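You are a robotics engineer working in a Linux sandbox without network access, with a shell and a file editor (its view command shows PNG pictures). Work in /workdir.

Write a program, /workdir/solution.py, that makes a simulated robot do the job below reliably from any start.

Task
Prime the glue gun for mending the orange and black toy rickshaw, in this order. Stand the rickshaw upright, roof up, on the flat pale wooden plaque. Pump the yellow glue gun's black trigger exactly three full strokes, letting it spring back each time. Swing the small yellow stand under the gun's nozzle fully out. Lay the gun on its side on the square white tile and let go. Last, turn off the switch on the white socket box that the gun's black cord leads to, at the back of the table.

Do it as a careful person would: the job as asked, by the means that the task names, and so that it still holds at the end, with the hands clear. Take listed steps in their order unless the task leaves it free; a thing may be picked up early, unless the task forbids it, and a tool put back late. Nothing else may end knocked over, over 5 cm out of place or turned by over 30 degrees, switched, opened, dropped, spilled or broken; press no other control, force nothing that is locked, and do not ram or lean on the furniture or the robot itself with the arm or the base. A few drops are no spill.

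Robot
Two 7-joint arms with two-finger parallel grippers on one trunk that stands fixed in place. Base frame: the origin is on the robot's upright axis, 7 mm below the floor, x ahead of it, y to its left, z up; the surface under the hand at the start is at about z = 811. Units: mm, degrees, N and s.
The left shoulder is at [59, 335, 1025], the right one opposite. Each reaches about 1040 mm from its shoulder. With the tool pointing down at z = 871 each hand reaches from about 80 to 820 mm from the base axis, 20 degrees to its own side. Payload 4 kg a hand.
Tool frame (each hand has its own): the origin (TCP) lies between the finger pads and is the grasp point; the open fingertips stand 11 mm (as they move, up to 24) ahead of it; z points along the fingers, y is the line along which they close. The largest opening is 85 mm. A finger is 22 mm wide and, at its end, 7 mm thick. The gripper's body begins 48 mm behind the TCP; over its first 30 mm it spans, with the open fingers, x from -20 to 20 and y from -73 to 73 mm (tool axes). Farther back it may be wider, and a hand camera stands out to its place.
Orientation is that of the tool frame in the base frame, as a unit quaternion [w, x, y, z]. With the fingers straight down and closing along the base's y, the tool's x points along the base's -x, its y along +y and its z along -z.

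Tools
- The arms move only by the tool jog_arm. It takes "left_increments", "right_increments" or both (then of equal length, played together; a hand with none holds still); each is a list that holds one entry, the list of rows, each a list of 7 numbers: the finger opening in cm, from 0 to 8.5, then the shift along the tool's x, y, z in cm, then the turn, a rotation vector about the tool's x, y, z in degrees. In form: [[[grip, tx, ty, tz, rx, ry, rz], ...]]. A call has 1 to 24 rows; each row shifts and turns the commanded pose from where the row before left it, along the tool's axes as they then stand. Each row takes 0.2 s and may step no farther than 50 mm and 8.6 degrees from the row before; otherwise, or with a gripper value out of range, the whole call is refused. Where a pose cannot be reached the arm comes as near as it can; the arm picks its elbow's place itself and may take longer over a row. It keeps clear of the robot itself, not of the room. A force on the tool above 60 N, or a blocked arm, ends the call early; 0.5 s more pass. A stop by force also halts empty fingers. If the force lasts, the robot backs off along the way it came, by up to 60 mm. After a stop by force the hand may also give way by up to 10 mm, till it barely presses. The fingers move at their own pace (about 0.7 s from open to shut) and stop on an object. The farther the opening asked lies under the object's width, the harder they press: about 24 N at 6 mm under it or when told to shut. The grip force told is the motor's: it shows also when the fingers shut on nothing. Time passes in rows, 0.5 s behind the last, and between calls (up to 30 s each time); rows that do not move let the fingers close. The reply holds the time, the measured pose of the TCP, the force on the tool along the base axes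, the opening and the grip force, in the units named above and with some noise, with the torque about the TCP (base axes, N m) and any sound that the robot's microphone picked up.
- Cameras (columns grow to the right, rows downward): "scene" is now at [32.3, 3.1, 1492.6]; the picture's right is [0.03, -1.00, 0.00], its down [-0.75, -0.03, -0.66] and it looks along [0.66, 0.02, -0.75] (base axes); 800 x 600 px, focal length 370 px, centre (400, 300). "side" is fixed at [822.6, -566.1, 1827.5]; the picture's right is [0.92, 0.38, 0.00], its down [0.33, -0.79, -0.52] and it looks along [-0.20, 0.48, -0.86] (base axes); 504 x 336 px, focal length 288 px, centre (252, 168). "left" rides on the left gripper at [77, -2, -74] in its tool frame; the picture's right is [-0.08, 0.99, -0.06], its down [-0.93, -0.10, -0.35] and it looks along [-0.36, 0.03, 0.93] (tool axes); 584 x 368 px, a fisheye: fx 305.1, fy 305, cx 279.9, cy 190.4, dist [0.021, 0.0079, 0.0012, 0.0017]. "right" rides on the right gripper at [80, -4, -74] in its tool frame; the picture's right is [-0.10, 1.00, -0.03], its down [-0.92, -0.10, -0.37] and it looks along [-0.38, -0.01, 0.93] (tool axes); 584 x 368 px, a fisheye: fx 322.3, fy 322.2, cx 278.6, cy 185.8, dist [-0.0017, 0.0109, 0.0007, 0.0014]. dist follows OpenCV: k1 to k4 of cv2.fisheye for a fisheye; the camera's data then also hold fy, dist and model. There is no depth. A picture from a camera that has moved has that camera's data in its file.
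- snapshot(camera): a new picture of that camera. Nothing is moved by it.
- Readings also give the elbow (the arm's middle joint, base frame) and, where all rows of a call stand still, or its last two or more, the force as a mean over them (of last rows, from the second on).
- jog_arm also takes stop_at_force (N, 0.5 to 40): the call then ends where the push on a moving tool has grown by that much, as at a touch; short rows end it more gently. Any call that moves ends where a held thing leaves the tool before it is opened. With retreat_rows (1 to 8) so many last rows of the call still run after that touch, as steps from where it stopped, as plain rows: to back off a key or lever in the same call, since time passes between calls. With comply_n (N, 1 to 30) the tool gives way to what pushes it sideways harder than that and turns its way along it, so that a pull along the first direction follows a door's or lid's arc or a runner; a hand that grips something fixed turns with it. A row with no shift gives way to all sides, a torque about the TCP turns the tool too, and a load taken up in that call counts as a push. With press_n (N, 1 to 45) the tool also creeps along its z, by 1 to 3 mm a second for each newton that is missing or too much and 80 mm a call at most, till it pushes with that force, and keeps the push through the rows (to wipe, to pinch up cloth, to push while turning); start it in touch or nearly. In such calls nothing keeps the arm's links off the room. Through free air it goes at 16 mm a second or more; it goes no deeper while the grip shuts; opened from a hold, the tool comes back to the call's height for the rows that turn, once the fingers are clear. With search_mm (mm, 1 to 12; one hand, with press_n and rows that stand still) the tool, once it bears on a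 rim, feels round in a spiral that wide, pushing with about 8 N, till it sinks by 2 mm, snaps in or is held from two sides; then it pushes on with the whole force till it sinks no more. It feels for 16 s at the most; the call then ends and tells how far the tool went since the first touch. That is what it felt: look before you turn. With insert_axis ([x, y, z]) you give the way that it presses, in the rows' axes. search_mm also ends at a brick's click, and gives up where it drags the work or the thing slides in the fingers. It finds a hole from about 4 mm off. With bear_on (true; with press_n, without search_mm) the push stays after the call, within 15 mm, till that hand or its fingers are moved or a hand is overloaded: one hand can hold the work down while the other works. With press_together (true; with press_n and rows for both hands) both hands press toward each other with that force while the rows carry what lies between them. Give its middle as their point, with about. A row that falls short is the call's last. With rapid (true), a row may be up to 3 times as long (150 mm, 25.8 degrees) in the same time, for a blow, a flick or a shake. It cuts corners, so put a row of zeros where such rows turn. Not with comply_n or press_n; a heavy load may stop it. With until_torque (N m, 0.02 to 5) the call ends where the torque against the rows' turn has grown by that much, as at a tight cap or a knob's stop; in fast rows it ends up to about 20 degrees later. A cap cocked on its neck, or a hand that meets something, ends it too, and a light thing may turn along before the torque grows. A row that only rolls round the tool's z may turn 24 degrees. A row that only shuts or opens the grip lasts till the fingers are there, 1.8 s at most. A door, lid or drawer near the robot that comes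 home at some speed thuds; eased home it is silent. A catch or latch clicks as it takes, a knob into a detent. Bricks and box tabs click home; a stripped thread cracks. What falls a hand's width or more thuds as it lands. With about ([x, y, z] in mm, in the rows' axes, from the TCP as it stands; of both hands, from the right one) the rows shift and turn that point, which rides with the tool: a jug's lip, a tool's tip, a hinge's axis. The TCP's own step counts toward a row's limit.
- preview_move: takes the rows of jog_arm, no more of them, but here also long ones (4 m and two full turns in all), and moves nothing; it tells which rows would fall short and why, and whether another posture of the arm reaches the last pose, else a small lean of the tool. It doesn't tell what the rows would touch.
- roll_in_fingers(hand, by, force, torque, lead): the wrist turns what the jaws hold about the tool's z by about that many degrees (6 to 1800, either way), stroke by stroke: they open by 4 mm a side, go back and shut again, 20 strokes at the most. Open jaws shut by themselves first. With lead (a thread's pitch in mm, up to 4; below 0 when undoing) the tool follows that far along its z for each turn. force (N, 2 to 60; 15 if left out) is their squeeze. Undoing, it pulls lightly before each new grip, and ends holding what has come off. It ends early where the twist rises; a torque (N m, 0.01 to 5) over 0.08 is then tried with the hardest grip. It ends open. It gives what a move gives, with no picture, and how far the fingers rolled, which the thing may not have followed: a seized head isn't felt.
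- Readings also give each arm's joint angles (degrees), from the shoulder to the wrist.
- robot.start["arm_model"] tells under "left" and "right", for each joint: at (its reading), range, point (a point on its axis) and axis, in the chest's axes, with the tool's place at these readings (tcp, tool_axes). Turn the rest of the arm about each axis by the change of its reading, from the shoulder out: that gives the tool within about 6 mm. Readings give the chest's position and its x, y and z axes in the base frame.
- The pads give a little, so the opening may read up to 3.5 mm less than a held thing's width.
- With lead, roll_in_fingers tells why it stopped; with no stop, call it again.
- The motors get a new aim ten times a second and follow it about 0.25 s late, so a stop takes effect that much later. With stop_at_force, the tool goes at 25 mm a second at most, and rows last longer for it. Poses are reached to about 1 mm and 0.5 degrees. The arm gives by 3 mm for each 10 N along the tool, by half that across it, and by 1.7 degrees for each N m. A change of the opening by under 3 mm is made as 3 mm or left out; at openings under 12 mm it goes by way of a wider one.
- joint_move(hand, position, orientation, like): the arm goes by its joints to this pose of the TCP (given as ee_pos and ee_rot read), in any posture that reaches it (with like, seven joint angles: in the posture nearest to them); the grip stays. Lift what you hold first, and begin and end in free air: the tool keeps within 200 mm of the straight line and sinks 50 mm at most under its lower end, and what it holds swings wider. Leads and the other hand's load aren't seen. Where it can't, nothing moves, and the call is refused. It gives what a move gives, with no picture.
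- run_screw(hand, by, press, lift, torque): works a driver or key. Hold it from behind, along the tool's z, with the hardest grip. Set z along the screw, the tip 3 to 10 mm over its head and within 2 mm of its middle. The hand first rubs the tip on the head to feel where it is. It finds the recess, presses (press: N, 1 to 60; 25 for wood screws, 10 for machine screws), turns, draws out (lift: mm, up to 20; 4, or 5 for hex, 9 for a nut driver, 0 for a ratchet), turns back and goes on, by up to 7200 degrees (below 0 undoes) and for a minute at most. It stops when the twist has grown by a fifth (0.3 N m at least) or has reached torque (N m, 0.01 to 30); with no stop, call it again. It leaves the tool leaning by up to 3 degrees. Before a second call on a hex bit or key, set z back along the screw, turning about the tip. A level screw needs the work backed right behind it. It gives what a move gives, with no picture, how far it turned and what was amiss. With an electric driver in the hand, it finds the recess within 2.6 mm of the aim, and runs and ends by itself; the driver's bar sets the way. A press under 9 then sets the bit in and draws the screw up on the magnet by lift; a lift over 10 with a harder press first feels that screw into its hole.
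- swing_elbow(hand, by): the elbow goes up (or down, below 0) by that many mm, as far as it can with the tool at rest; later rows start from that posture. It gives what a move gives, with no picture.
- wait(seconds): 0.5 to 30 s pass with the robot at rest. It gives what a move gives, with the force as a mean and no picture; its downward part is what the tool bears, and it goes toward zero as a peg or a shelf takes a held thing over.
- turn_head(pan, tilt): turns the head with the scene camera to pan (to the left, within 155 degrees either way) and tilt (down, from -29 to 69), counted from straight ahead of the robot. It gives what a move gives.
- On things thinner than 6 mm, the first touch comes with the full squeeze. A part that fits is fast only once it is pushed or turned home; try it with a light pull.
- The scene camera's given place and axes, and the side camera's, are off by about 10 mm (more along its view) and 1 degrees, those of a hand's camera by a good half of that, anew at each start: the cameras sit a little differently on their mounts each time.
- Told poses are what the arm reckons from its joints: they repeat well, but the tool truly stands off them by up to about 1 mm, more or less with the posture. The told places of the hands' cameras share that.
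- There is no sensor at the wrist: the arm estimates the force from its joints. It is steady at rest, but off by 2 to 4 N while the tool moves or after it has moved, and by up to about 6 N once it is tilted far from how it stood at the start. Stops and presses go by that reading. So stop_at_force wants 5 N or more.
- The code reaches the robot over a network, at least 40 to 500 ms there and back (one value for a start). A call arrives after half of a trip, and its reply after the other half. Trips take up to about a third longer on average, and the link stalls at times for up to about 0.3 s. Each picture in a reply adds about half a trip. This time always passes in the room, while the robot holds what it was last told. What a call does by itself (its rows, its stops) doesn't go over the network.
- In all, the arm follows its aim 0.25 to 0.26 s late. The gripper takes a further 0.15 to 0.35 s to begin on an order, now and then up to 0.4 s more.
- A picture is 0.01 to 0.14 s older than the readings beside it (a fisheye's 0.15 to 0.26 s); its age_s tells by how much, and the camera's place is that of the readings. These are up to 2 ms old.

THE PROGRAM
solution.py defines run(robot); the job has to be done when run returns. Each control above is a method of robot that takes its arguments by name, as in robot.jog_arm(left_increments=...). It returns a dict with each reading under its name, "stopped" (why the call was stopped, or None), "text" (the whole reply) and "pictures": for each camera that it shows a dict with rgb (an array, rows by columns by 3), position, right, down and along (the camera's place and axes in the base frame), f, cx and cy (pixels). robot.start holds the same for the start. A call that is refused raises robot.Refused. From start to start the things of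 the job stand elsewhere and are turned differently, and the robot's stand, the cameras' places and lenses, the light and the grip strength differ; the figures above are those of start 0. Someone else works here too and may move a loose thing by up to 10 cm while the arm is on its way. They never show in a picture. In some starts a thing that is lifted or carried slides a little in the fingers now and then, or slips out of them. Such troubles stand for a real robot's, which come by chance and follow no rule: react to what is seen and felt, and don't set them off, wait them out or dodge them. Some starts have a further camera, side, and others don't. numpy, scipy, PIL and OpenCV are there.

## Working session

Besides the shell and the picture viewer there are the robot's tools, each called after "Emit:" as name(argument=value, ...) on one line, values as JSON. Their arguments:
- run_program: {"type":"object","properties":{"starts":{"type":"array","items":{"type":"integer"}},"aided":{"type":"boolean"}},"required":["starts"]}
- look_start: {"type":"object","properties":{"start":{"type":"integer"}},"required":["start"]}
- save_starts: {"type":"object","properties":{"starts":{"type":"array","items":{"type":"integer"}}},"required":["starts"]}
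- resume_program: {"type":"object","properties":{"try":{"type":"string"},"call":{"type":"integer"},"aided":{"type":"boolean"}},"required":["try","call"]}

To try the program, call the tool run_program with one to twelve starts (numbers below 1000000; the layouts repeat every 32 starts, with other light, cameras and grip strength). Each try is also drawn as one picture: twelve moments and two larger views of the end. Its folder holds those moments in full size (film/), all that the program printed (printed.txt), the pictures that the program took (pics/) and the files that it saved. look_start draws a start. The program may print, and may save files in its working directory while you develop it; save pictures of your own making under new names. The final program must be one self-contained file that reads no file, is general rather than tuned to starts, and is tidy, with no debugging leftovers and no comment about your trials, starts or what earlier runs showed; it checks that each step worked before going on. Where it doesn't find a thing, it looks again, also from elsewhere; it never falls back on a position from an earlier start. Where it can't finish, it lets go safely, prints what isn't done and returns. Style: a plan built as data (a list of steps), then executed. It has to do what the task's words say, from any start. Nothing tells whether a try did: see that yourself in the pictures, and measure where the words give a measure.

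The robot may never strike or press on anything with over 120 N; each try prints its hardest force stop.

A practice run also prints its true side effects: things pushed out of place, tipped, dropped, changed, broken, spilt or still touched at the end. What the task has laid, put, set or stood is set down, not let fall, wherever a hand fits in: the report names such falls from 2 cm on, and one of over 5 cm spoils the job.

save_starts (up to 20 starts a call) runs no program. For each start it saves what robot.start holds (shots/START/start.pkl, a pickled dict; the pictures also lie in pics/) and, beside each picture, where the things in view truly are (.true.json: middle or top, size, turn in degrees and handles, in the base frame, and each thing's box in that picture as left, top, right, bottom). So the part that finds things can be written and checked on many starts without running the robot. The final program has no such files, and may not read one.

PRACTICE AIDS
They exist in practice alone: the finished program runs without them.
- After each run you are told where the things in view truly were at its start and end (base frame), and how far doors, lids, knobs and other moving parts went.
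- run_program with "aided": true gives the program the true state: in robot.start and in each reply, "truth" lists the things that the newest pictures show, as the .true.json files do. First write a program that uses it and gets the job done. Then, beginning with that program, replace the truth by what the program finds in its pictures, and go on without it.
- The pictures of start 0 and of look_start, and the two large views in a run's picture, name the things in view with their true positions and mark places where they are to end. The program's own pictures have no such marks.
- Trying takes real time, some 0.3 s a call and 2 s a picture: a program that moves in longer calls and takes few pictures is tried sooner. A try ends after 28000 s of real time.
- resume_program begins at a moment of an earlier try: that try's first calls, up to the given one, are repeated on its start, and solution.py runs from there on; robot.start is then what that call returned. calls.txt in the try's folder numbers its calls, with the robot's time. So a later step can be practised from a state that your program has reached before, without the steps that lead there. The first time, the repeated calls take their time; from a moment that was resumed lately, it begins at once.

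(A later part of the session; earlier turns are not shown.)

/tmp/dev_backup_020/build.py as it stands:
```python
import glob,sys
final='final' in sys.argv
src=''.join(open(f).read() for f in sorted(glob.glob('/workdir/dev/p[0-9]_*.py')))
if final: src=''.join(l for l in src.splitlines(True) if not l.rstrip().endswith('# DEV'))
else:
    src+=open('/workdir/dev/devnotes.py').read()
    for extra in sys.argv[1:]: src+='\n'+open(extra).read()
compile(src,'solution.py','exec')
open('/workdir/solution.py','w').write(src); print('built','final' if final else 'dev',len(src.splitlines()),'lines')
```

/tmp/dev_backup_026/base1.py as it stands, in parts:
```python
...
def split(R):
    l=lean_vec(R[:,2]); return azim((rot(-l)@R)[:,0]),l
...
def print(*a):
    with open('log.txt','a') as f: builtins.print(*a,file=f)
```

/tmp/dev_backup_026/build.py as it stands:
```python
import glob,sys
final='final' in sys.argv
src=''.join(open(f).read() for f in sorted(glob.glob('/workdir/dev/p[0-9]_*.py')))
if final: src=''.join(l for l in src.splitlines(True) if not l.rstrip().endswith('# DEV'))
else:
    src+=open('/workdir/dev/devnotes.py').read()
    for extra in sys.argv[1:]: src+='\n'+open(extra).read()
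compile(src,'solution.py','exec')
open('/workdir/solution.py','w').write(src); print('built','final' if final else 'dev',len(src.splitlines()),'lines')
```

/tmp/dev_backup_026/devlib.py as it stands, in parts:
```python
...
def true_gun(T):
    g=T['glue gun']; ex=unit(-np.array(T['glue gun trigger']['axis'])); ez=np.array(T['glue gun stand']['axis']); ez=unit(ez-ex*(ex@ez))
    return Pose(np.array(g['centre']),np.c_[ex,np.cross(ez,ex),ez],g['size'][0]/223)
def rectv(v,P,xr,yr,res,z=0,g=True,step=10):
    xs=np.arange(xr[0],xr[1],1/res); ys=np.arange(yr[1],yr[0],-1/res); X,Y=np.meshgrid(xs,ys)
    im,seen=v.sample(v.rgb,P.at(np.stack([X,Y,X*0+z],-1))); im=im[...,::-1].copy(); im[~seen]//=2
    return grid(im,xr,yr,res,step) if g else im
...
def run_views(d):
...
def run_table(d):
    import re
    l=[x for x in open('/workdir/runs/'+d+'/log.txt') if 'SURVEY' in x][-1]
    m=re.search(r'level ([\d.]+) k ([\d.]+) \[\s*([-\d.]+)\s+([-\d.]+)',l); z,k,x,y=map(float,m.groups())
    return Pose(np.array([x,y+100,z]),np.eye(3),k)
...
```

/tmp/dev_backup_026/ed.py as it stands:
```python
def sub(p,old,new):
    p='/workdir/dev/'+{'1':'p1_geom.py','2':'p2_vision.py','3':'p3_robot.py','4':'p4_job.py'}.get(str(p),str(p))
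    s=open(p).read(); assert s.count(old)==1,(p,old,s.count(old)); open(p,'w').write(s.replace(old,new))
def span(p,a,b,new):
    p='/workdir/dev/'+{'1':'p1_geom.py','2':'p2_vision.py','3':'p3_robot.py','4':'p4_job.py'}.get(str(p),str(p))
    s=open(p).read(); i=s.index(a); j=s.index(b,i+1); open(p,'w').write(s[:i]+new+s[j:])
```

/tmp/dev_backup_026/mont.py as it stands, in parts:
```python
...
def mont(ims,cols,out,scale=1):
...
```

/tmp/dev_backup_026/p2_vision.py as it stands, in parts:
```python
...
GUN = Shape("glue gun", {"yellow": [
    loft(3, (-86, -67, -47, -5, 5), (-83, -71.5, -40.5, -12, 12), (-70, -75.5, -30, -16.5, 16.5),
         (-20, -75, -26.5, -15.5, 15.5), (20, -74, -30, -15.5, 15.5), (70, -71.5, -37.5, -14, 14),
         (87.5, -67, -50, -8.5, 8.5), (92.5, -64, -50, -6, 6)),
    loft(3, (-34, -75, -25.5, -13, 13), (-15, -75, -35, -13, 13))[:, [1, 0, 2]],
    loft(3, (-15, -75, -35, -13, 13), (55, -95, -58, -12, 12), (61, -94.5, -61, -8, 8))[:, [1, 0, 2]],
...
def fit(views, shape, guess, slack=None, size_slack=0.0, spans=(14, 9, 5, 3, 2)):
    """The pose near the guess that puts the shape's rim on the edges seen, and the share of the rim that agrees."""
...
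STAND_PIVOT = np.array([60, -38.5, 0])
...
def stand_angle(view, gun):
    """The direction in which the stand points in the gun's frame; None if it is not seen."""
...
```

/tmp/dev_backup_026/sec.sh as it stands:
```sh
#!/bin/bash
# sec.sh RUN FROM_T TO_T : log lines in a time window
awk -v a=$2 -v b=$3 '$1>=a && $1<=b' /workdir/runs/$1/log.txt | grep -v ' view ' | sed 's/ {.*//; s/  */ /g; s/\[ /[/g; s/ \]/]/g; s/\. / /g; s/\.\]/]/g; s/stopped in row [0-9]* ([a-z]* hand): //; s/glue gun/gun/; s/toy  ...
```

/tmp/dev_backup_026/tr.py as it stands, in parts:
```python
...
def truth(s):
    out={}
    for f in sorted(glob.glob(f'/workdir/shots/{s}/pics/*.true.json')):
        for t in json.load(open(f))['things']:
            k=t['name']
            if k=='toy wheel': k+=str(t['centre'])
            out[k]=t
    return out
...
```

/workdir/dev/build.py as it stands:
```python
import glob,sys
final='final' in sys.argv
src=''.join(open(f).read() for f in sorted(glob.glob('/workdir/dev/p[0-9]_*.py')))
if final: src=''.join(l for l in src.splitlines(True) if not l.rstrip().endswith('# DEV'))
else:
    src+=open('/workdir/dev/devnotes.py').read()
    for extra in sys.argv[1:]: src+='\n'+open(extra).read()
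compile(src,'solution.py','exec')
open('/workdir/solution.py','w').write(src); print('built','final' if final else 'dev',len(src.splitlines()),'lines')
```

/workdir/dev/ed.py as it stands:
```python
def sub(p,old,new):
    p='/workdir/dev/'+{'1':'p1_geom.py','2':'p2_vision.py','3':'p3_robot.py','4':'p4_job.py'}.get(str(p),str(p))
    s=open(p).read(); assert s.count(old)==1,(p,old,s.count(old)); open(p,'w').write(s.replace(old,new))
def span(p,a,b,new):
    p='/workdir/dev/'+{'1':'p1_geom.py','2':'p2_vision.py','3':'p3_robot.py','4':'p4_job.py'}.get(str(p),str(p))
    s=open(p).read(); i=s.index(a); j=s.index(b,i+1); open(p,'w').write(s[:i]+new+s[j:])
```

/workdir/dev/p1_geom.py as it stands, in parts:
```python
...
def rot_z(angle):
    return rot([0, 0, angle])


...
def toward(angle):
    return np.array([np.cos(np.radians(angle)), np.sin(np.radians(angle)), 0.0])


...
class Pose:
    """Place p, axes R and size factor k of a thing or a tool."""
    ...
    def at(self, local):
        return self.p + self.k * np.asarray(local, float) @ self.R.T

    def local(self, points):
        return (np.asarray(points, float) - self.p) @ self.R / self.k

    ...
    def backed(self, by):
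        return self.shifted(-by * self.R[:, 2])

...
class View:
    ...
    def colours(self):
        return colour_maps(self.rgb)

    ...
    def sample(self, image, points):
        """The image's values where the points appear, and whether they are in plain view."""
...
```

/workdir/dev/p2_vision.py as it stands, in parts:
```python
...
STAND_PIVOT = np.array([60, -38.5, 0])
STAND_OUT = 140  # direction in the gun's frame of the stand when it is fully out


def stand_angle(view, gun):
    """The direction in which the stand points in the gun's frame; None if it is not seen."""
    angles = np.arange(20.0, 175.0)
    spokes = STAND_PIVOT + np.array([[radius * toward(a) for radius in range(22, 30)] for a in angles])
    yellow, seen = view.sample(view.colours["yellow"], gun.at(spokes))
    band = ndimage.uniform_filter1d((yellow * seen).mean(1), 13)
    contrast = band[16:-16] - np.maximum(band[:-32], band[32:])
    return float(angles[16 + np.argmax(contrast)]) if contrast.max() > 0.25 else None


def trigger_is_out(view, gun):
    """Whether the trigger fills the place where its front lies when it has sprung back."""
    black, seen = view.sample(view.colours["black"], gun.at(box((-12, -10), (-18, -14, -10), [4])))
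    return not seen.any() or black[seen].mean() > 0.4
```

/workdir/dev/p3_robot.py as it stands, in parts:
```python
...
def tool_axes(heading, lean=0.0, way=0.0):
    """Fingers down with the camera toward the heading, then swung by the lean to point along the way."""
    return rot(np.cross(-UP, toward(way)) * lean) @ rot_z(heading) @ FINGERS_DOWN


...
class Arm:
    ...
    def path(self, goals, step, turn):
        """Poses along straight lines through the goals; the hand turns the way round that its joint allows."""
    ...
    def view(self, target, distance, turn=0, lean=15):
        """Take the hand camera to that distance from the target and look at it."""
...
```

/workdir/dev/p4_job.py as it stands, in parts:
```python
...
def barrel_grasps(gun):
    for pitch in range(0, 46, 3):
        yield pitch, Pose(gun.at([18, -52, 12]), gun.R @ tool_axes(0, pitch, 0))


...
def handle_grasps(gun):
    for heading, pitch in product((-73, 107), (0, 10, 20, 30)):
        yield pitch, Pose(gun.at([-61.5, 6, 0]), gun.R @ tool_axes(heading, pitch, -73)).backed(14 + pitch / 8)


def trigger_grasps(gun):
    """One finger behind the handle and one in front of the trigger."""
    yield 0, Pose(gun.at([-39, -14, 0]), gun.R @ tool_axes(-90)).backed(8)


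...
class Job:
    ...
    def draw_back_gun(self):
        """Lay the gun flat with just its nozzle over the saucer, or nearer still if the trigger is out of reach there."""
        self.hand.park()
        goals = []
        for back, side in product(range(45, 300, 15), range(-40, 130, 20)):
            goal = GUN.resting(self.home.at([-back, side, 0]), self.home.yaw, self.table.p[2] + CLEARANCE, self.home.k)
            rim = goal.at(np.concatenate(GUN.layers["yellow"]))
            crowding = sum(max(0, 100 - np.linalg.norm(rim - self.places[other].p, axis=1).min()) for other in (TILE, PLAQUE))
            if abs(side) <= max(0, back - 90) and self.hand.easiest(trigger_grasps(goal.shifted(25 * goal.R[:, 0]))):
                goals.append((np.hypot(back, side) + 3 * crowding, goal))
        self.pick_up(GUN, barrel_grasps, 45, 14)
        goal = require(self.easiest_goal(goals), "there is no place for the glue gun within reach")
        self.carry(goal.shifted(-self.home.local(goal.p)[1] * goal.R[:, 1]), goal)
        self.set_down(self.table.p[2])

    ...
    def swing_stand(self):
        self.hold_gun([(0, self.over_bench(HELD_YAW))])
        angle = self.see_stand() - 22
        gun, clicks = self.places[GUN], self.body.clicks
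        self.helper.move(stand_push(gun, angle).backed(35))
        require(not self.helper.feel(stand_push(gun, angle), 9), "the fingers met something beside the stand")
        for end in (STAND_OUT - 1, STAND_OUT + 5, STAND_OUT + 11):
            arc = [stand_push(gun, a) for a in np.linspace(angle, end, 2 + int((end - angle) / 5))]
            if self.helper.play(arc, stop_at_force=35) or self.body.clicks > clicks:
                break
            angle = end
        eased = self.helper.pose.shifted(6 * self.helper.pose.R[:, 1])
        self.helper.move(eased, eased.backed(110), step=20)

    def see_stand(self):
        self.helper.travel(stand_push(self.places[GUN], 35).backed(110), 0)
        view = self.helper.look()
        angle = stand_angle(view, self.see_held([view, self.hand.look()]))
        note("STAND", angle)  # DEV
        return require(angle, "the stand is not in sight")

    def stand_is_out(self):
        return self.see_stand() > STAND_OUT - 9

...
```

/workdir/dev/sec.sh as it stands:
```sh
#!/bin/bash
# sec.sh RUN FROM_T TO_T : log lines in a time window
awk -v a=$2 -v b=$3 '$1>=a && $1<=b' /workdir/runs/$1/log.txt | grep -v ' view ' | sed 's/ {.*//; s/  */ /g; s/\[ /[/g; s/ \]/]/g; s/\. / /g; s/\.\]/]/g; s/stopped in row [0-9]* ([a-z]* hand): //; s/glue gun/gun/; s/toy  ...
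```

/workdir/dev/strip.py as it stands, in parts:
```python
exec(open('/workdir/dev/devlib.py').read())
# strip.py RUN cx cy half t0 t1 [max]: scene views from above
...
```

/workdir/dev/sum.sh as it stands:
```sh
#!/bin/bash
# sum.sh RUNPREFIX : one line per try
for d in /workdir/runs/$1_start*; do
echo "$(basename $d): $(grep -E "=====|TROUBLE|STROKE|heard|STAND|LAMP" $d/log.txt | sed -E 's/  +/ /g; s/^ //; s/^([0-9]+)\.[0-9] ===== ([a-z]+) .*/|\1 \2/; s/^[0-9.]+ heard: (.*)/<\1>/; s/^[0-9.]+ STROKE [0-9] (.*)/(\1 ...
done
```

View /tmp/m.png

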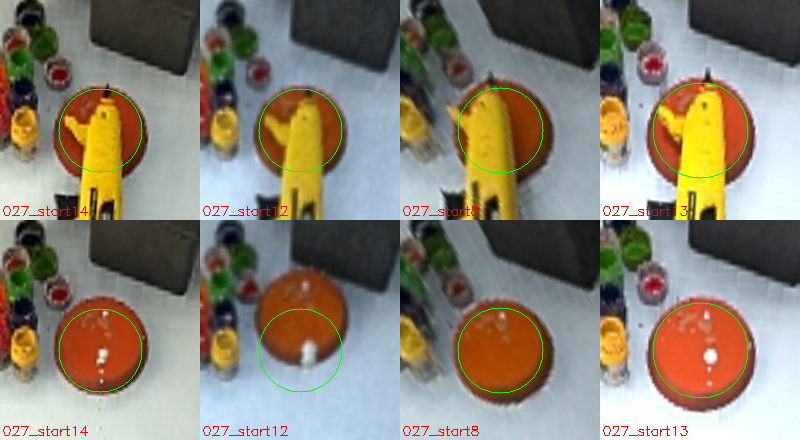

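Emit:
run_program(starts=[8,13,15,16,17,18], aided=true)

```text
start 8: the program ran to its end; ended at 270 s after 122 calls; force stops 0; side effects: none; picture: runs/028_start8/film.png
truly, at the start (base frame, mm): toy rickshaw middle [927.0, 282.0, 775.0], turned 173.0 degrees; wooden plaque middle [696.0, 343.0, 752.0], turned -4.0 degrees; glue gun trigger middle [848.0, -1.0, 766.0], slid to -0.0 (shut 0.0, open 14.0); glue gun stand middle [907.0, -51.0, 775.0], turned to 0.0 degrees (shut 0.0, open 80.0); glue gun middle [870.0, 2.0, 767.0], turned -31.0 degrees; ceramic tile middle [527.0, 53.0, 749.0], turned 116.0 degrees; socket switch middle [806.0, -524.0, 795.0], turned to 10.0 degrees (shut -10.0, open 10.0); clay pot middle [616.0, -275.0, 779.0], turned -129.0 degrees; glue gun cord middle [651.0, -163.0, 752.0]; front axle middle [667.0, -183.0, 758.0], turned to 0.0 degrees (shut 0.0, open 360.0); toy truck middle [682.0, -154.0, 770.0], turned -117.0 degrees; rear axle middle [697.0, -123.0, 758.0], turned to 0.0 degrees (shut 0.0, open 360.0)
truly, at the end (base frame, mm): toy rickshaw middle [693.0, 342.0, 787.0], turned 177.0 degrees; wooden plaque middle [696.0, 343.0, 752.0], turned -4.0 degrees; glue gun trigger middle [685.0, 95.0, 761.0], slid to -0.0 (shut 0.0, open 14.0); glue gun stand middle [676.0, 30.0, 758.0], turned to 80.0 degrees (shut 0.0, open 80.0); glue gun middle [701.0, 80.0, 758.0], turned -83.0 degrees; ceramic tile middle [525.0, 53.0, 749.0], turned 115.0 degrees; socket switch middle [806.0, -524.0, 795.0], turned to 10.0 degrees (shut -10.0, open 10.0); gift card middle [503.0, -622.0, 806.0], its own corners [[507.0, -550.0, 805.0], [437.0, -651.0, 805.0], [498.0, -694.0, 805.0], [568.0, -591.0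, 805.0]], 100% lying open
truly, parts that move: glue gun trigger slides from 0 (shut) to 14 (open) mm: -0 at the start, -0 to 13.7 on the way, -0 at the end; glue gun stand turns from 0 (shut) to 80 (open) degrees: 0 at the start, 0 to 80 on the way, 80 at the end; socket switch turns from -10 (shut) to 10 (open) degrees: 10 at the start, 10 to 10 on the way, 10 at the end; front axle turns from 0 (shut) to 360 (open) degrees: 0 at the start, 0 to 0 on the way, 0 at the end; rear axle turns from 0 (shut) to 360 (open) degrees: 0 at the start, 0 to 0 on the way, 0 at the end
lay the glue gun on the tile: the glue gun is out of reach
lay the glue gun on the tile: the glue gun is out of reach
lay the glue gun on the tile: the glue gun is out of reach
lay the glue gun on the tile: the glue gun is out of reach
lay the glue gun on the tile: the glue gun is out of reach
lay the glue gun on the tile: the glue gun is out of reach
Not done: lay the glue gun on the tile; turn off the switch on the socket box

start 13: the program ran to its end; ended at 583 s after 314 calls; force stops 0; side effects: none; picture: runs/028_start13/film.png
truly, at the start (base frame, mm): toy rickshaw middle [533.0, 347.0, 852.0], turned -160.0 degrees; wooden plaque middle [289.0, 631.0, 826.0], turned -96.0 degrees; glue gun trigger middle [611.0, 110.0, 841.0], slid to -0.0 (shut 0.0, open 15.0); glue gun stand middle [695.0, 111.0, 851.0], turned to 0.0 degrees (shut 0.0, open 80.0); glue gun middle [627.0, 128.0, 843.0], turned 10.0 degrees; ceramic tile middle [270.0, -111.0, 823.0], turned -14.0 degrees; socket switch middle [953.0, -352.0, 873.0], turned to 10.0 degrees (shut -10.0, open 10.0); toy truck middle [584.0, -137.0, 846.0], turned -75.0 degrees; rear axle middle [574.0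, -100.0, 832.0], turned to 0.0 degrees (shut 0.0, open 360.0); front axle middle [593.0, -170.0, 832.0], turned to 0.0 degrees (shut 0.0, open 360.0); glue gun cord middle [608.0, -181.0, 826.0]; clay pot middle [617.0, -283.0, 856.0], turned -87.0 degrees; yellow paint jar middle [690.0, 174.0, 840.0], turned -147.0 degrees; red paint jar middle [697.0, 208.0, 840.0], turned -115.0 degrees; clay saucer middle [719.0, 90.0, 826.0], turned -87.0 degrees; toy wheel middle [690.0, 322.0, 822.0], turned -87.0 degrees
truly, at the end (base frame, mm): toy rickshaw middle [288.0, 629.0, 864.0], turned -97.0 degrees; wooden plaque middle [289.0, 631.0, 826.0], turned -96.0 degrees; glue gun trigger middle [508.0, 91.0, 836.0], slid to -0.0 (shut 0.0, open 15.0); glue gun stand middle [499.0, 19.0, 833.0], turned to 80.0 degrees (shut 0.0, open 80.0); glue gun middle [525.0, 74.0, 833.0], turned -83.0 degrees; ceramic tile middle [270.0, -111.0, 823.0], turned -14.0 degrees; socket switch middle [953.0, -352.0, 873.0], turned to 10.0 degrees (shut -10.0, open 10.0)
truly, parts that move: glue gun trigger slides from 0 (shut) to 15 (open) mm: -0 at the start, -0 to 15 on the way, -0 at the end; glue gun stand turns from 0 (shut) to 80 (open) degrees: 0 at the start, 0 to 80 on the way, 80 at the end; socket switch turns from -10 (shut) to 10 (open) degrees: 10 at the start, 10 to 10 on the way, 10 at the end; rear axle turns from 0 (shut) to 360 (open) degrees: 0 at the start, 0 to 0 on the way, 0 at the end; front axle turns from 0 (shut) to 360 (open) degrees: 0 at the start, 0 to 0 on the way, 0 at the end
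swing the stand fully out: the stand is not in sight
swing the stand fully out: the stand is not in sight
swing the stand fully out: the stand is not in sight
swing the stand fully out: the stand is not in sight
swing the stand fully out: the stand is not in sight
swing the stand fully out: the stand is not in sight
Not done: swing the stand fully out; lay the glue gun on the tile; turn off the switch on the socket box

start 15: the program ran to its end; ended at 285 s after 141 calls; force stops 0; side effects: none; picture: runs/028_start15/film.png
truly, at the start (base frame, mm): toy rickshaw middle [542.0, 315.0, 754.0], turned -141.0 degrees; wooden plaque middle [357.0, 208.0, 731.0], turned -112.0 degrees; glue gun trigger middle [637.0, 42.0, 745.0], slid to -0.0 (shut 0.0, open 14.0); glue gun stand middle [713.0, 42.0, 754.0], turned to 0.0 degrees (shut 0.0, open 80.0); glue gun middle [651.0, 58.0, 746.0], turned 9.0 degrees; ceramic tile middle [415.0, -175.0, 728.0], turned -172.0 degrees; socket switch middle [939.0, -378.0, 774.0], turned to 10.0 degrees (shut -10.0, open 10.0); toy truck middle [609.0, -180.0, 749.0], turned -76.0 degrees; rear axle middle [601.0, -147.0, 737.0], turned to 0.0 degrees (shut 0.0, open 360.0); front axle middle [617.0, -210.0, 737.0], turned to 0.0 degrees (shut 0.0, open 360.0); glue gun cord middle [615.0, -217.0, 731.0]; clay pot middle [637.0, -313.0, 758.0], turned -88.0 degrees; toy wheel middle [711.0, 232.0, 728.0], turned -88.0 degrees; red paint jar middle [715.0, 129.0, 743.0], turned -116.0 degrees; yellow paint jar middle [709.0, 99.0, 743.0], turned -148.0 degrees; toy wheel middle [722.0, 248.0, 728.0], turned -63.0 degrees
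truly, at the end (base frame, mm): toy rickshaw middle [355.0, 206.0, 766.0], turned -113.0 degrees; wooden plaque middle [357.0, 207.0, 731.0], turned -112.0 degrees; glue gun trigger middle [420.0, -168.0, 745.0], slid to -0.0 (shut 0.0, open 14.0); glue gun stand middle [383.0, -221.0, 745.0], turned to 80.0 degrees (shut 0.0, open 80.0); glue gun middle [427.0, -189.0, 744.0], turned -111.0 degrees; ceramic tile middle [415.0, -175.0, 728.0], turned -172.0 degrees; socket switch middle [938.0, -378.0, 774.0], turned to -10.0 degrees (shut -10.0, open 10.0)
truly, parts that move: glue gun trigger slides from 0 (shut) to 14 (open) mm: -0 at the start, -0 to 13.5 on the way, -0 at the end; glue gun stand turns from 0 (shut) to 80 (open) degrees: 0 at the start, 0 to 80 on the way, 80 at the end; socket switch turns from -10 (shut) to 10 (open) degrees: 10 at the start, -10 to 10 on the way, -10 at the end; rear axle turns from 0 (shut) to 360 (open) degrees: 0 at the start, 0 to 0 on the way, 0 at the end; front axle turns from 0 (shut) to 360 (open) degrees: 0 at the start, 0 to 0 on the way, 0 at the end; spray bottle trigger turns from 0 (shut) to 20 (open) degrees: -0 at the start, -0 to -0 on the way, -0 at the end
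All steps done.

start 16: the program ran to its end; ended at 285 s after 141 calls; force stops 0; side effects: none; picture: runs/028_start16/film.png
truly, at the start (base frame, mm): toy rickshaw middle [511.0, 406.0, 734.0], turned 179.0 degrees; wooden plaque middle [328.0, 460.0, 712.0], turned 123.0 degrees; glue gun trigger middle [578.0, 126.0, 725.0], slid to -0.0 (shut 0.0, open 13.0); glue gun stand middle [652.0, 127.0, 734.0], turned to 0.0 degrees (shut 0.0, open 80.0); glue gun middle [592.0, 142.0, 727.0], turned 10.0 degrees; ceramic tile middle [339.0, 17.0, 709.0], turned 102.0 degrees; socket switch middle [876.0, -278.0, 753.0], turned to 10.0 degrees (shut -10.0, open 10.0); clay pot middle [583.0, -217.0, 738.0], turned -88.0 degrees; toy truck middle [554.0, -89.0, 729.0], turned -76.0 degrees; front axle middle [562.0, -118.0, 717.0], turned to 0.0 degrees (shut 0.0, open 360.0); glue gun cord middle [565.0, -126.0, 712.0]; rear axle middle [546.0, -57.0, 717.0], turned to 0.0 degrees (shut 0.0, open 360.0); toy wheel middle [658.0, 326.0, 709.0], turned -63.0 degrees; toy wheel middle [648.0, 311.0, 709.0], turned -88.0 degrees; newspaper middle [707.0, 399.0, 707.0], its own corners [[594.0, 555.0, 728.0], [574.0, 240.0, 712.0], [830.0, 232.0, 706.0], [840.0, 558.0, 710.0]], 100% lying open; toy wheel middle [670.0, 311.0, 709.0], turned -38.0 degrees
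truly, at the end (base frame, mm): toy rickshaw middle [326.0, 461.0, 745.0], turned 168.0 degrees; wooden plaque middle [328.0, 460.0, 712.0], turned 123.0 degrees; glue gun trigger middle [347.0, 22.0, 728.0], slid to -0.0 (shut 0.0, open 13.0); glue gun stand middle [324.0, -36.0, 726.0], turned to 80.0 degrees (shut 0.0, open 80.0); glue gun middle [358.0, 5.0, 727.0], turned -98.0 degrees; ceramic tile middle [333.0, 14.0, 709.0], turned 101.0 degrees; socket switch middle [875.0, -278.0, 753.0], turned to -10.0 degrees (shut -10.0, open 10.0)
truly, parts that move: glue gun trigger slides from 0 (shut) to 13 (open) mm: -0 at the start, -0 to 13.1 on the way, -0 at the end; glue gun stand turns from 0 (shut) to 80 (open) degrees: 0 at the start, 0 to 80 on the way, 80 at the end; socket switch turns from -10 (shut) to 10 (open) degrees: 10 at the start, -10 to 10 on the way, -10 at the end; front axle turns from 0 (shut) to 360 (open) degrees: 0 at the start, 0 to 0 on the way, 0 at the end; rear axle turns from 0 (shut) to 360 (open) degrees: 0 at the start, 0 to 0 on the way, 0 at the end; steel box lid turns from 0 (shut) to 105 (open) degrees: -0 at the start, -0 to -0 on the way, -0 at the end; spray bottle trigger turns from 0 (shut) to 20 (open) degrees: -0 at the start, -0 to -0 on the way, -0 at the end
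All steps done.

start 17: the program ran to its end; ended at 342 s after 200 calls; force stops 0; side effects: none; picture: runs/028_start17/film.png
truly, at the start (base frame, mm): toy rickshaw middle [589.0, 467.0, 737.0], turned 36.0 degrees; wooden plaque middle [438.0, 436.0, 715.0], turned -7.0 degrees; glue gun trigger middle [641.0, 46.0, 728.0], slid to -0.0 (shut 0.0, open 13.0); glue gun stand middle [714.0, 43.0, 737.0], turned to 0.0 degrees (shut 0.0, open 80.0); glue gun middle [655.0, 61.0, 730.0], turned 7.0 degrees; ceramic tile middle [425.0, 148.0, 712.0], turned -29.0 degrees; socket switch middle [921.0, -369.0, 756.0], turned to 10.0 degrees (shut -10.0, open 10.0); rear axle middle [601.0, -136.0, 720.0], turned to 0.0 degrees (shut 0.0, open 360.0); toy truck middle [608.0, -168.0, 732.0], turned -78.0 degrees; glue gun cord middle [591.0, -195.0, 715.0]; front axle middle [614.0, -198.0, 720.0], turned to 0.0 degrees (shut 0.0, open 360.0); toy wheel middle [577.0, 431.0, 717.0], turned 27.0 degrees; toy wheel middle [718.0, 227.0, 712.0], turned -90.0 degrees; toy wheel middle [729.0, 242.0, 712.0], turned -65.0 degrees; toy wheel middle [739.0, 226.0, 712.0], turned -40.0 degrees; red paint jar middle [719.0, 127.0, 727.0], turned -118.0 degrees
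truly, at the end (base frame, mm): toy rickshaw middle [437.0, 436.0, 748.0], turned -8.0 degrees; wooden plaque middle [438.0, 436.0, 715.0], turned -7.0 degrees; glue gun trigger middle [428.0, 155.0, 731.0], slid to -0.0 (shut 0.0, open 13.0); glue gun stand middle [392.0, 104.0, 730.0], turned to 80.0 degrees (shut 0.0, open 80.0); glue gun middle [435.0, 136.0, 731.0], turned -110.0 degrees; ceramic tile middle [426.0, 146.0, 712.0], turned -29.0 degrees; socket switch middle [920.0, -369.0, 756.0], turned to -10.0 degrees (shut -10.0, open 10.0); toy wheel middle [403.0, 419.0, 728.0], turned -29.0 degrees
truly, parts that move: glue gun trigger slides from 0 (shut) to 13 (open) mm: -0 at the start, -0 to 13.1 on the way, -0 at the end; glue gun stand turns from 0 (shut) to 80 (open) degrees: 0 at the start, 0 to 80 on the way, 80 at the end; socket switch turns from -10 (shut) to 10 (open) degrees: 10 at the start, -10 to 10 on the way, -10 at the end; rear axle turns from 0 (shut) to 360 (open) degrees: 0 at the start, 0 to 0 on the way, 0 at the end; front axle turns from 0 (shut) to 360 (open) degrees: 0 at the start, 0 to 0 on the way, 0 at the end; spray bottle trigger turns from 0 (shut) to 20 (open) degrees: -0 at the start, -0 to -0 on the way, -0 at the end
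swing the stand fully out: the stand is not in sight
swing the stand fully out: the stand is not in sight
All steps done.

start 18: the program ran to its end; ended at 299 s after 164 calls; force stops 0; side effects: none; picture: runs/028_start18/film.png
truly, at the start (base frame, mm): toy rickshaw middle [563.0, 577.0, 830.0], turned -180.0 degrees; wooden plaque middle [327.0, 486.0, 804.0], turned -68.0 degrees; glue gun trigger middle [665.0, 51.0, 820.0], slid to -0.0 (shut 0.0, open 15.0); glue gun stand middle [748.0, 43.0, 830.0], turned to 0.0 degrees (shut 0.0, open 80.0); glue gun middle [682.0, 67.0, 821.0], turned 4.0 degrees; ceramic tile middle [398.0, 206.0, 802.0], turned 83.0 degrees; socket switch middle [953.0, -440.0, 852.0], turned to 10.0 degrees (shut -10.0, open 10.0); rear axle middle [607.0, -152.0, 811.0], turned to 0.0 degrees (shut 0.0, open 360.0); toy truck middle [612.0, -189.0, 825.0], turned -81.0 degrees; toy wheel middle [599.0, 603.0, 807.0], turned 172.0 degrees; front axle middle [617.0, -223.0, 811.0], turned to 0.0 degrees (shut 0.0, open 360.0); glue gun cord middle [610.0, -225.0, 805.0]
truly, at the end (base frame, mm): toy rickshaw middle [327.0, 491.0, 843.0], turned 111.0 degrees; wooden plaque middle [327.0, 486.0, 804.0], turned -68.0 degrees; glue gun trigger middle [404.0, 213.0, 820.0], slid to -0.0 (shut 0.0, open 15.0); glue gun stand middle [358.0, 159.0, 820.0], turned to 80.0 degrees (shut 0.0, open 80.0); glue gun middle [409.0, 190.0, 819.0], turned -116.0 degrees; ceramic tile middle [398.0, 206.0, 802.0], turned 83.0 degrees; socket switch middle [952.0, -440.0, 852.0], turned to -10.0 degrees (shut -10.0, open 10.0); toy wheel middle [363.0, 466.0, 820.0], turned 97.0 degrees
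truly, parts that move: glue gun trigger slides from 0 (shut) to 15 (open) mm: -0 at the start, -0 to 14.8 on the way, -0 at the end; glue gun stand turns from 0 (shut) to 80 (open) degrees: 0 at the start, 0 to 80 on the way, 80 at the end; socket switch turns from -10 (shut) to 10 (open) degrees: 10 at the start, -10 to 10 on the way, -10 at the end; rear axle turns from 0 (shut) to 360 (open) degrees: 0 at the start, 0 to 0 on the way, 0 at the end; front axle turns from 0 (shut) to 360 (open) degrees: 0 at the start, 0 to 0 on the way, 0 at the end; spray bottle trigger turns from 0 (shut) to 20 (open) degrees: -0 at the start, -0 to -0 on the way, -0 at the end
All steps done.
```

```bash
cd /workdir && dev/sum.sh 028
```

```text
028_start13: |0 find |79 stand |109 draw |136 pump <click> (6.18 20.8) <click> (6.48 21.8) <click> (6.48 22.7) |258 swing 60.0 <click> None 303.8 TROUBLE the stand is not in sight |318 swing 144.0 None 356.7 TROUBLE the stand is not in sight |371 swing 144.0 None 408.7 TROUBLE the stand is not in sight |423 swing 143.0 None 461.6 TROUBLE the stand is not in sight |475 swing 144.0 None 513.1 TROUBLE the stand is not in sight |527 swing 144.0 None 564.0 TROUBLE the stand is not in sight 
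028_start15: |0 find |85 stand |112 draw |141 pump <click> (0.29 50.4) <click> (0.29 46.3) <click> (0.29 45.0) |186 swing 62.0 <click> 141.0 |224 lay |244 turn <click> L 0.61 0.81 
028_start16: |0 find |90 stand |114 draw |139 pump <click> (0.62 49.7) <click> (0.62 48.9) <click> (0.32 54.7) |184 swing 61.0 <click> 144.0 |221 lay |240 turn <click> L 0.55 0.76 
028_start17: |0 find |80 stand |102 draw |124 pump <click> (0.28 83.4) <click> (0.28 83.7) <click> (-0.02 83.0) |164 swing 60.0 <click> None 197.8 TROUBLE the stand is not in sight |210 swing 145.0 None 249.2 TROUBLE the stand is not in sight |261 swing 144.0 144.0 |294 lay |311 turn <click> L 0.57 0.8 
028_start18: |0 find |97 stand |118 draw |146 pump <click> (0.53 50.0) <click> (0.53 50.3) <click> (0.13 49.7) |187 swing 57.0 <click> 142.0 |222 lay |266 turn <click> L 0.56 0.78 
028_start8: |0 find |88 stand |117 draw |149 pump <click> (1.05 42.3) <click> (1.05 37.5) <click> (1.05 42.2) |200 swing 61.0 <click> 140.0 |239 lay 264.1 TROUBLE the glue gun is out of reach |264 lay 264.1 TROUBLE the glue gun is out of reach |264 lay 264.1 TROUBLE the glue gun is out of reach |264 lay 264.1 TROUBLE the glue gun is out of reach |264 lay 264.1 TROUBLE the glue gun is out of reach |264 lay 264.1 TROUBLE the glue gun is out of reach 
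```

```bash
cd /workdir && bash dev/sec.sh 028_start8 239 264.1 140 | head -22; cat > /tmp/a.py <<'E'
exec(open('/workdir/dev/devlib.py').read())
import re
ims=[]
for d,ks in (('028_start13',(0,1,2)),('028_start17',(1,2)),('027_start8',(1,))):
    V=run_views(d); L=open(f'/workdir/runs/{d}/log.txt').read().split('\n')
    S=[float(l.split()[0]) for l in L if 'STAND' in l]
    for i in ks:
        v=[v for v in V if v.camera=='right' and v.t<=S[i]][-1]; g=true_gun(v.truth)
        im=rectv(v,g,(10,100),(-65,25),2.3,g=False); cv2.putText(im,f'{d} {i}',(3,15),0,0.5,(0,0,255),1); ims.append(im)
        print(g.local(v.eye))
mont(ims,6,'/tmp/m.png')
E
python3 /tmp/a.py
```

```text
239.3 mv r [687 -55 904] h -49 l 20 err 0.8 0.2 F [-0.5 -0.8 -0.8] w 0.0 36.0 q [6, 60, -29, 43, 6, 76, -70] 
239.3 FOLLOW gun 0.89 [699.3 79 785.3] yaw -83.6 tilt 0.3 ERR [-0.7 1 1.3] 0.4 1.0
239.3 STAND 140.0
239.3 ===== lay the gun on the tile
245.4 mv r [301 -461 1129] h 30 l 10 err 2.0 0.3 F [0 -0.8 -0.1] w 85.2 0.1 q [-46, -13, -12, 103, -4, 80, 64] 
246.7 mv l [698 137 799] h -160 l 1 err 0.6 0.4 F [0.5 0.2 -4.2] w 35.6 44.8 q [3, 69, -44, 47, 41, 76, 125] 
248.6 TRUE gun [698.0, 79.0, 767.0] -85.0 1
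248.6 mv l [698 137 783] h -160 l 1 err 0.3 0.0 F [0.8 0.9 -2.4] w 35.6 45.1 q [3, 70, -43, 47, 42, 75, 125] 
250.7 mv l [698 136 782] h -160 l 1 err 9.0 0.5 F [1.1 0.8 -1.9] w 35.6 45.2 q [3, 70, -43, 47, 41, 75, 126] the force on the tool changed 
252.4 TRUE gun [701.0, 80.0, 758.0] -83.0 8
252.4 mv l [698 136 782] h -160 l 1 err 0.0 0.0 F [0.8 0.9 -1.4] w 54.3 0.1 q [3, 70, -43, 47, 41, 75, 126] 
254.7 mv l [699 137 912] h -160 l 1 err 1.3 0.5 F [0.1 -0.8 -1.4] w 54.3 0.1 q [6, 63, -44, 36, 38, 90, 130] 
254.7 FOLLOW gun 0.94 [699.9 80.2 760.2] yaw -83.0 tilt 7.1 ERR [-1.1 0.2 2.2] -0.0 1.0
261.8 mv l [680 138 917] h -8 l 6 err 0.6 0.2 F [1.2 0.1 -0.8] w 57.6 0.1 q [13, 62, -21, 31, 19, 95, -15] 
264.1 mv l [676 139 907] h 24 l 7 err 0.6 0.4 F [-0.5 -0.3 0.1] w 57.6 0.1 q [14, 62, -18, 31, 17, 95, -47] 
264.1 FOLLOW gun 0.92 [699.7 80 759] yaw -83.8 tilt 9.5 ERR [-1.3 -0 1] -0.8 1.8
264.1 TROUBLE the gun is out of reach
264.1 ===== lay the gun on the tile
264.1 TROUBLE the gun is out of reach
264.1 ===== lay the gun on the tile
264.1 TROUBLE the gun is out of reach
264.1 ===== lay the gun on the tile
[208.8  18.6 189.7]
[220.4  14.7 176.3]
[218.8  13.6 180.7]
[240.8  19.3 187.6]
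[238.8   8.4 188.4]
[ 58.8  46.9 229.2]
```

View /tmp/m.png

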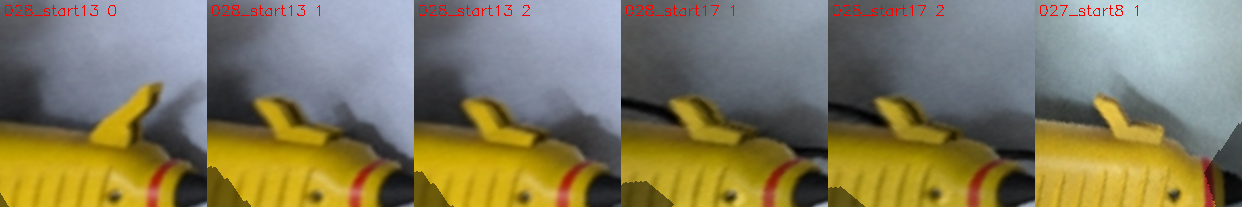

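```bash
cd /workdir/dev && python3 - <<'E'
from ed import *
span(2,'def stand_angle','def trigger_is_out','''def stand_angle(view, gun):
    """The direction of the stand in the gun's frame, by its edge on the nozzle's side; None if it is not seen."""
    angles = np.arange(15.0, 160.0)
    spokes = STAND_PIVOT + np.array([[radius * toward(a) for radius in range(21, 28)] for a in angles])
    yellow, seen = view.sample(view.colours["yellow"], gun.at(spokes))
    band = ndimage.uniform_filter1d((yellow * seen).mean(1), 9)
    rise = (band[10:] - band[:-10]) * seen.all(1)[:-10]
    return float(angles[5 + np.argmax(rise)] + STAND_HALF_WIDTH) if rise.max() > 0.3 else None


''')
sub(2,'''when it is fully out
''','''when it is fully out
STAND_HALF_WIDTH = 10  # as an angle about its pivot
''')
sub(4,'''product((-73, 107), (0, 10, 20, 30)):
        yield pitch, Pose(gun.at([-61.5, 6, 0]), gun.R @ tool_axes(heading, pitch, -73)).backed(14 + pitch / 8)''','''product((-73, 107), (0, 10, -10, 20, -20, 30)):
        yield abs(pitch), Pose(gun.at([-61.5, 6, 0]), gun.R @ tool_axes(heading, pitch, -73)).backed(14 + abs(pitch) / 8)''')
sub(4,'''range(0, 46, 3):
        yield pitch,''','''range(-21, 46, 3):
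        yield abs(pitch),''')
sub(4,'''    yield 0, Pose(gun.at([-39, -14, 0]), gun.R @ tool_axes(-90)).backed(8)''','''    for cost, axes in enumerate((gun.R, rot_z(gun.yaw))):
        yield cost, Pose(gun.at([-39, -14, 0]), axes @ tool_axes(-90)).backed(8)''')
sub(4,'range(45, 300, 15)','range(56, 300, 15)')
E
cd .. && cat > /tmp/a.py <<'E'
exec(open('/workdir/dev/devlib.py').read())
rng=np.random.default_rng(0)
for d in sorted(glob.glob('/workdir/runs/02[1278]_*')):
    d=os.path.basename(d); L=open(f'/workdir/runs/{d}/log.txt').read().split('\n')
    S=[float(l.split()[0]) for l in L if 'STAND' in l][:3]
    if not S: continue
    V=run_views(d); out=[]
    for t in S:
        v=[v for v in V if v.camera=='right' and v.t<=t][-1]; w=[v for v in V if v.camera=='left' and v.t<=t][-1]; g=true_gun(v.truth)
        p,a=fit([v,w],GUN,replace(g,k=run_table(d).k))
        out.append((v.truth['glue gun stand']['now'],stand_angle(v,p)))
    print(d,out)
E
python3 /tmp/a.py
```

```text
021_start1 [(0.0, 60.0), (80.0, 135.0)]
021_start3 [(-0.0, 59.0), (80.0, 137.0)]
021_start5 [(0.0, 56.0), (80.0, 137.0)]
021_start7 [(0.0, 55.0), (80.0, 138.0)]
021_start9 [(0.0, 58.0), (80.0, 138.0)]
022_start10 [(0.0, 55.0), (80.0, 135.0)]
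022_start11 [(-0.0, 58.0), (80.0, 137.0)]
022_start12 [(0.0, 58.0), (80.0, 138.0)]
022_start14 [(0.0, 63.0), (80.0, 141.0)]
022_start8 [(0.0, 58.0), (80.0, 131.0)]
027_start12 [(0.0, 57.0), (80.0, 142.0)]
027_start13 [(-0.0, 70.0), (80.0, 135.0)]
027_start14 [(0.0, 57.0), (80.0, 137.0)]
027_start8 [(0.0, 57.0), (80.0, 129.0), (80.0, 130.0)]
028_start13 [(-0.0, 73.0), (80.0, 137.0), (80.0, 140.0)]
028_start15 [(-0.0, 63.0), (80.0, 140.0)]
028_start16 [(0.0, 59.0), (80.0, 133.0)]
028_start17 [(0.0, 56.0), (80.0, 134.0), (80.0, 135.0)]
028_start18 [(0.0, 56.0), (80.0, 135.0)]
028_start8 [(0.0, 59.0), (80.0, 129.0)]
```

```bash
cd /workdir/dev && python3 - <<'E'
from ed import *
sub(2,'STAND_HALF_WIDTH = 10','STAND_HALF_WIDTH = 12')
sub(4,'self.see_stand() - 22','self.see_stand() - 28')
sub(4,'STAND_OUT - 9','STAND_OUT - 14')
E
cd .. && python3 dev/build.py
```

```text
built dev 1445 lines
```

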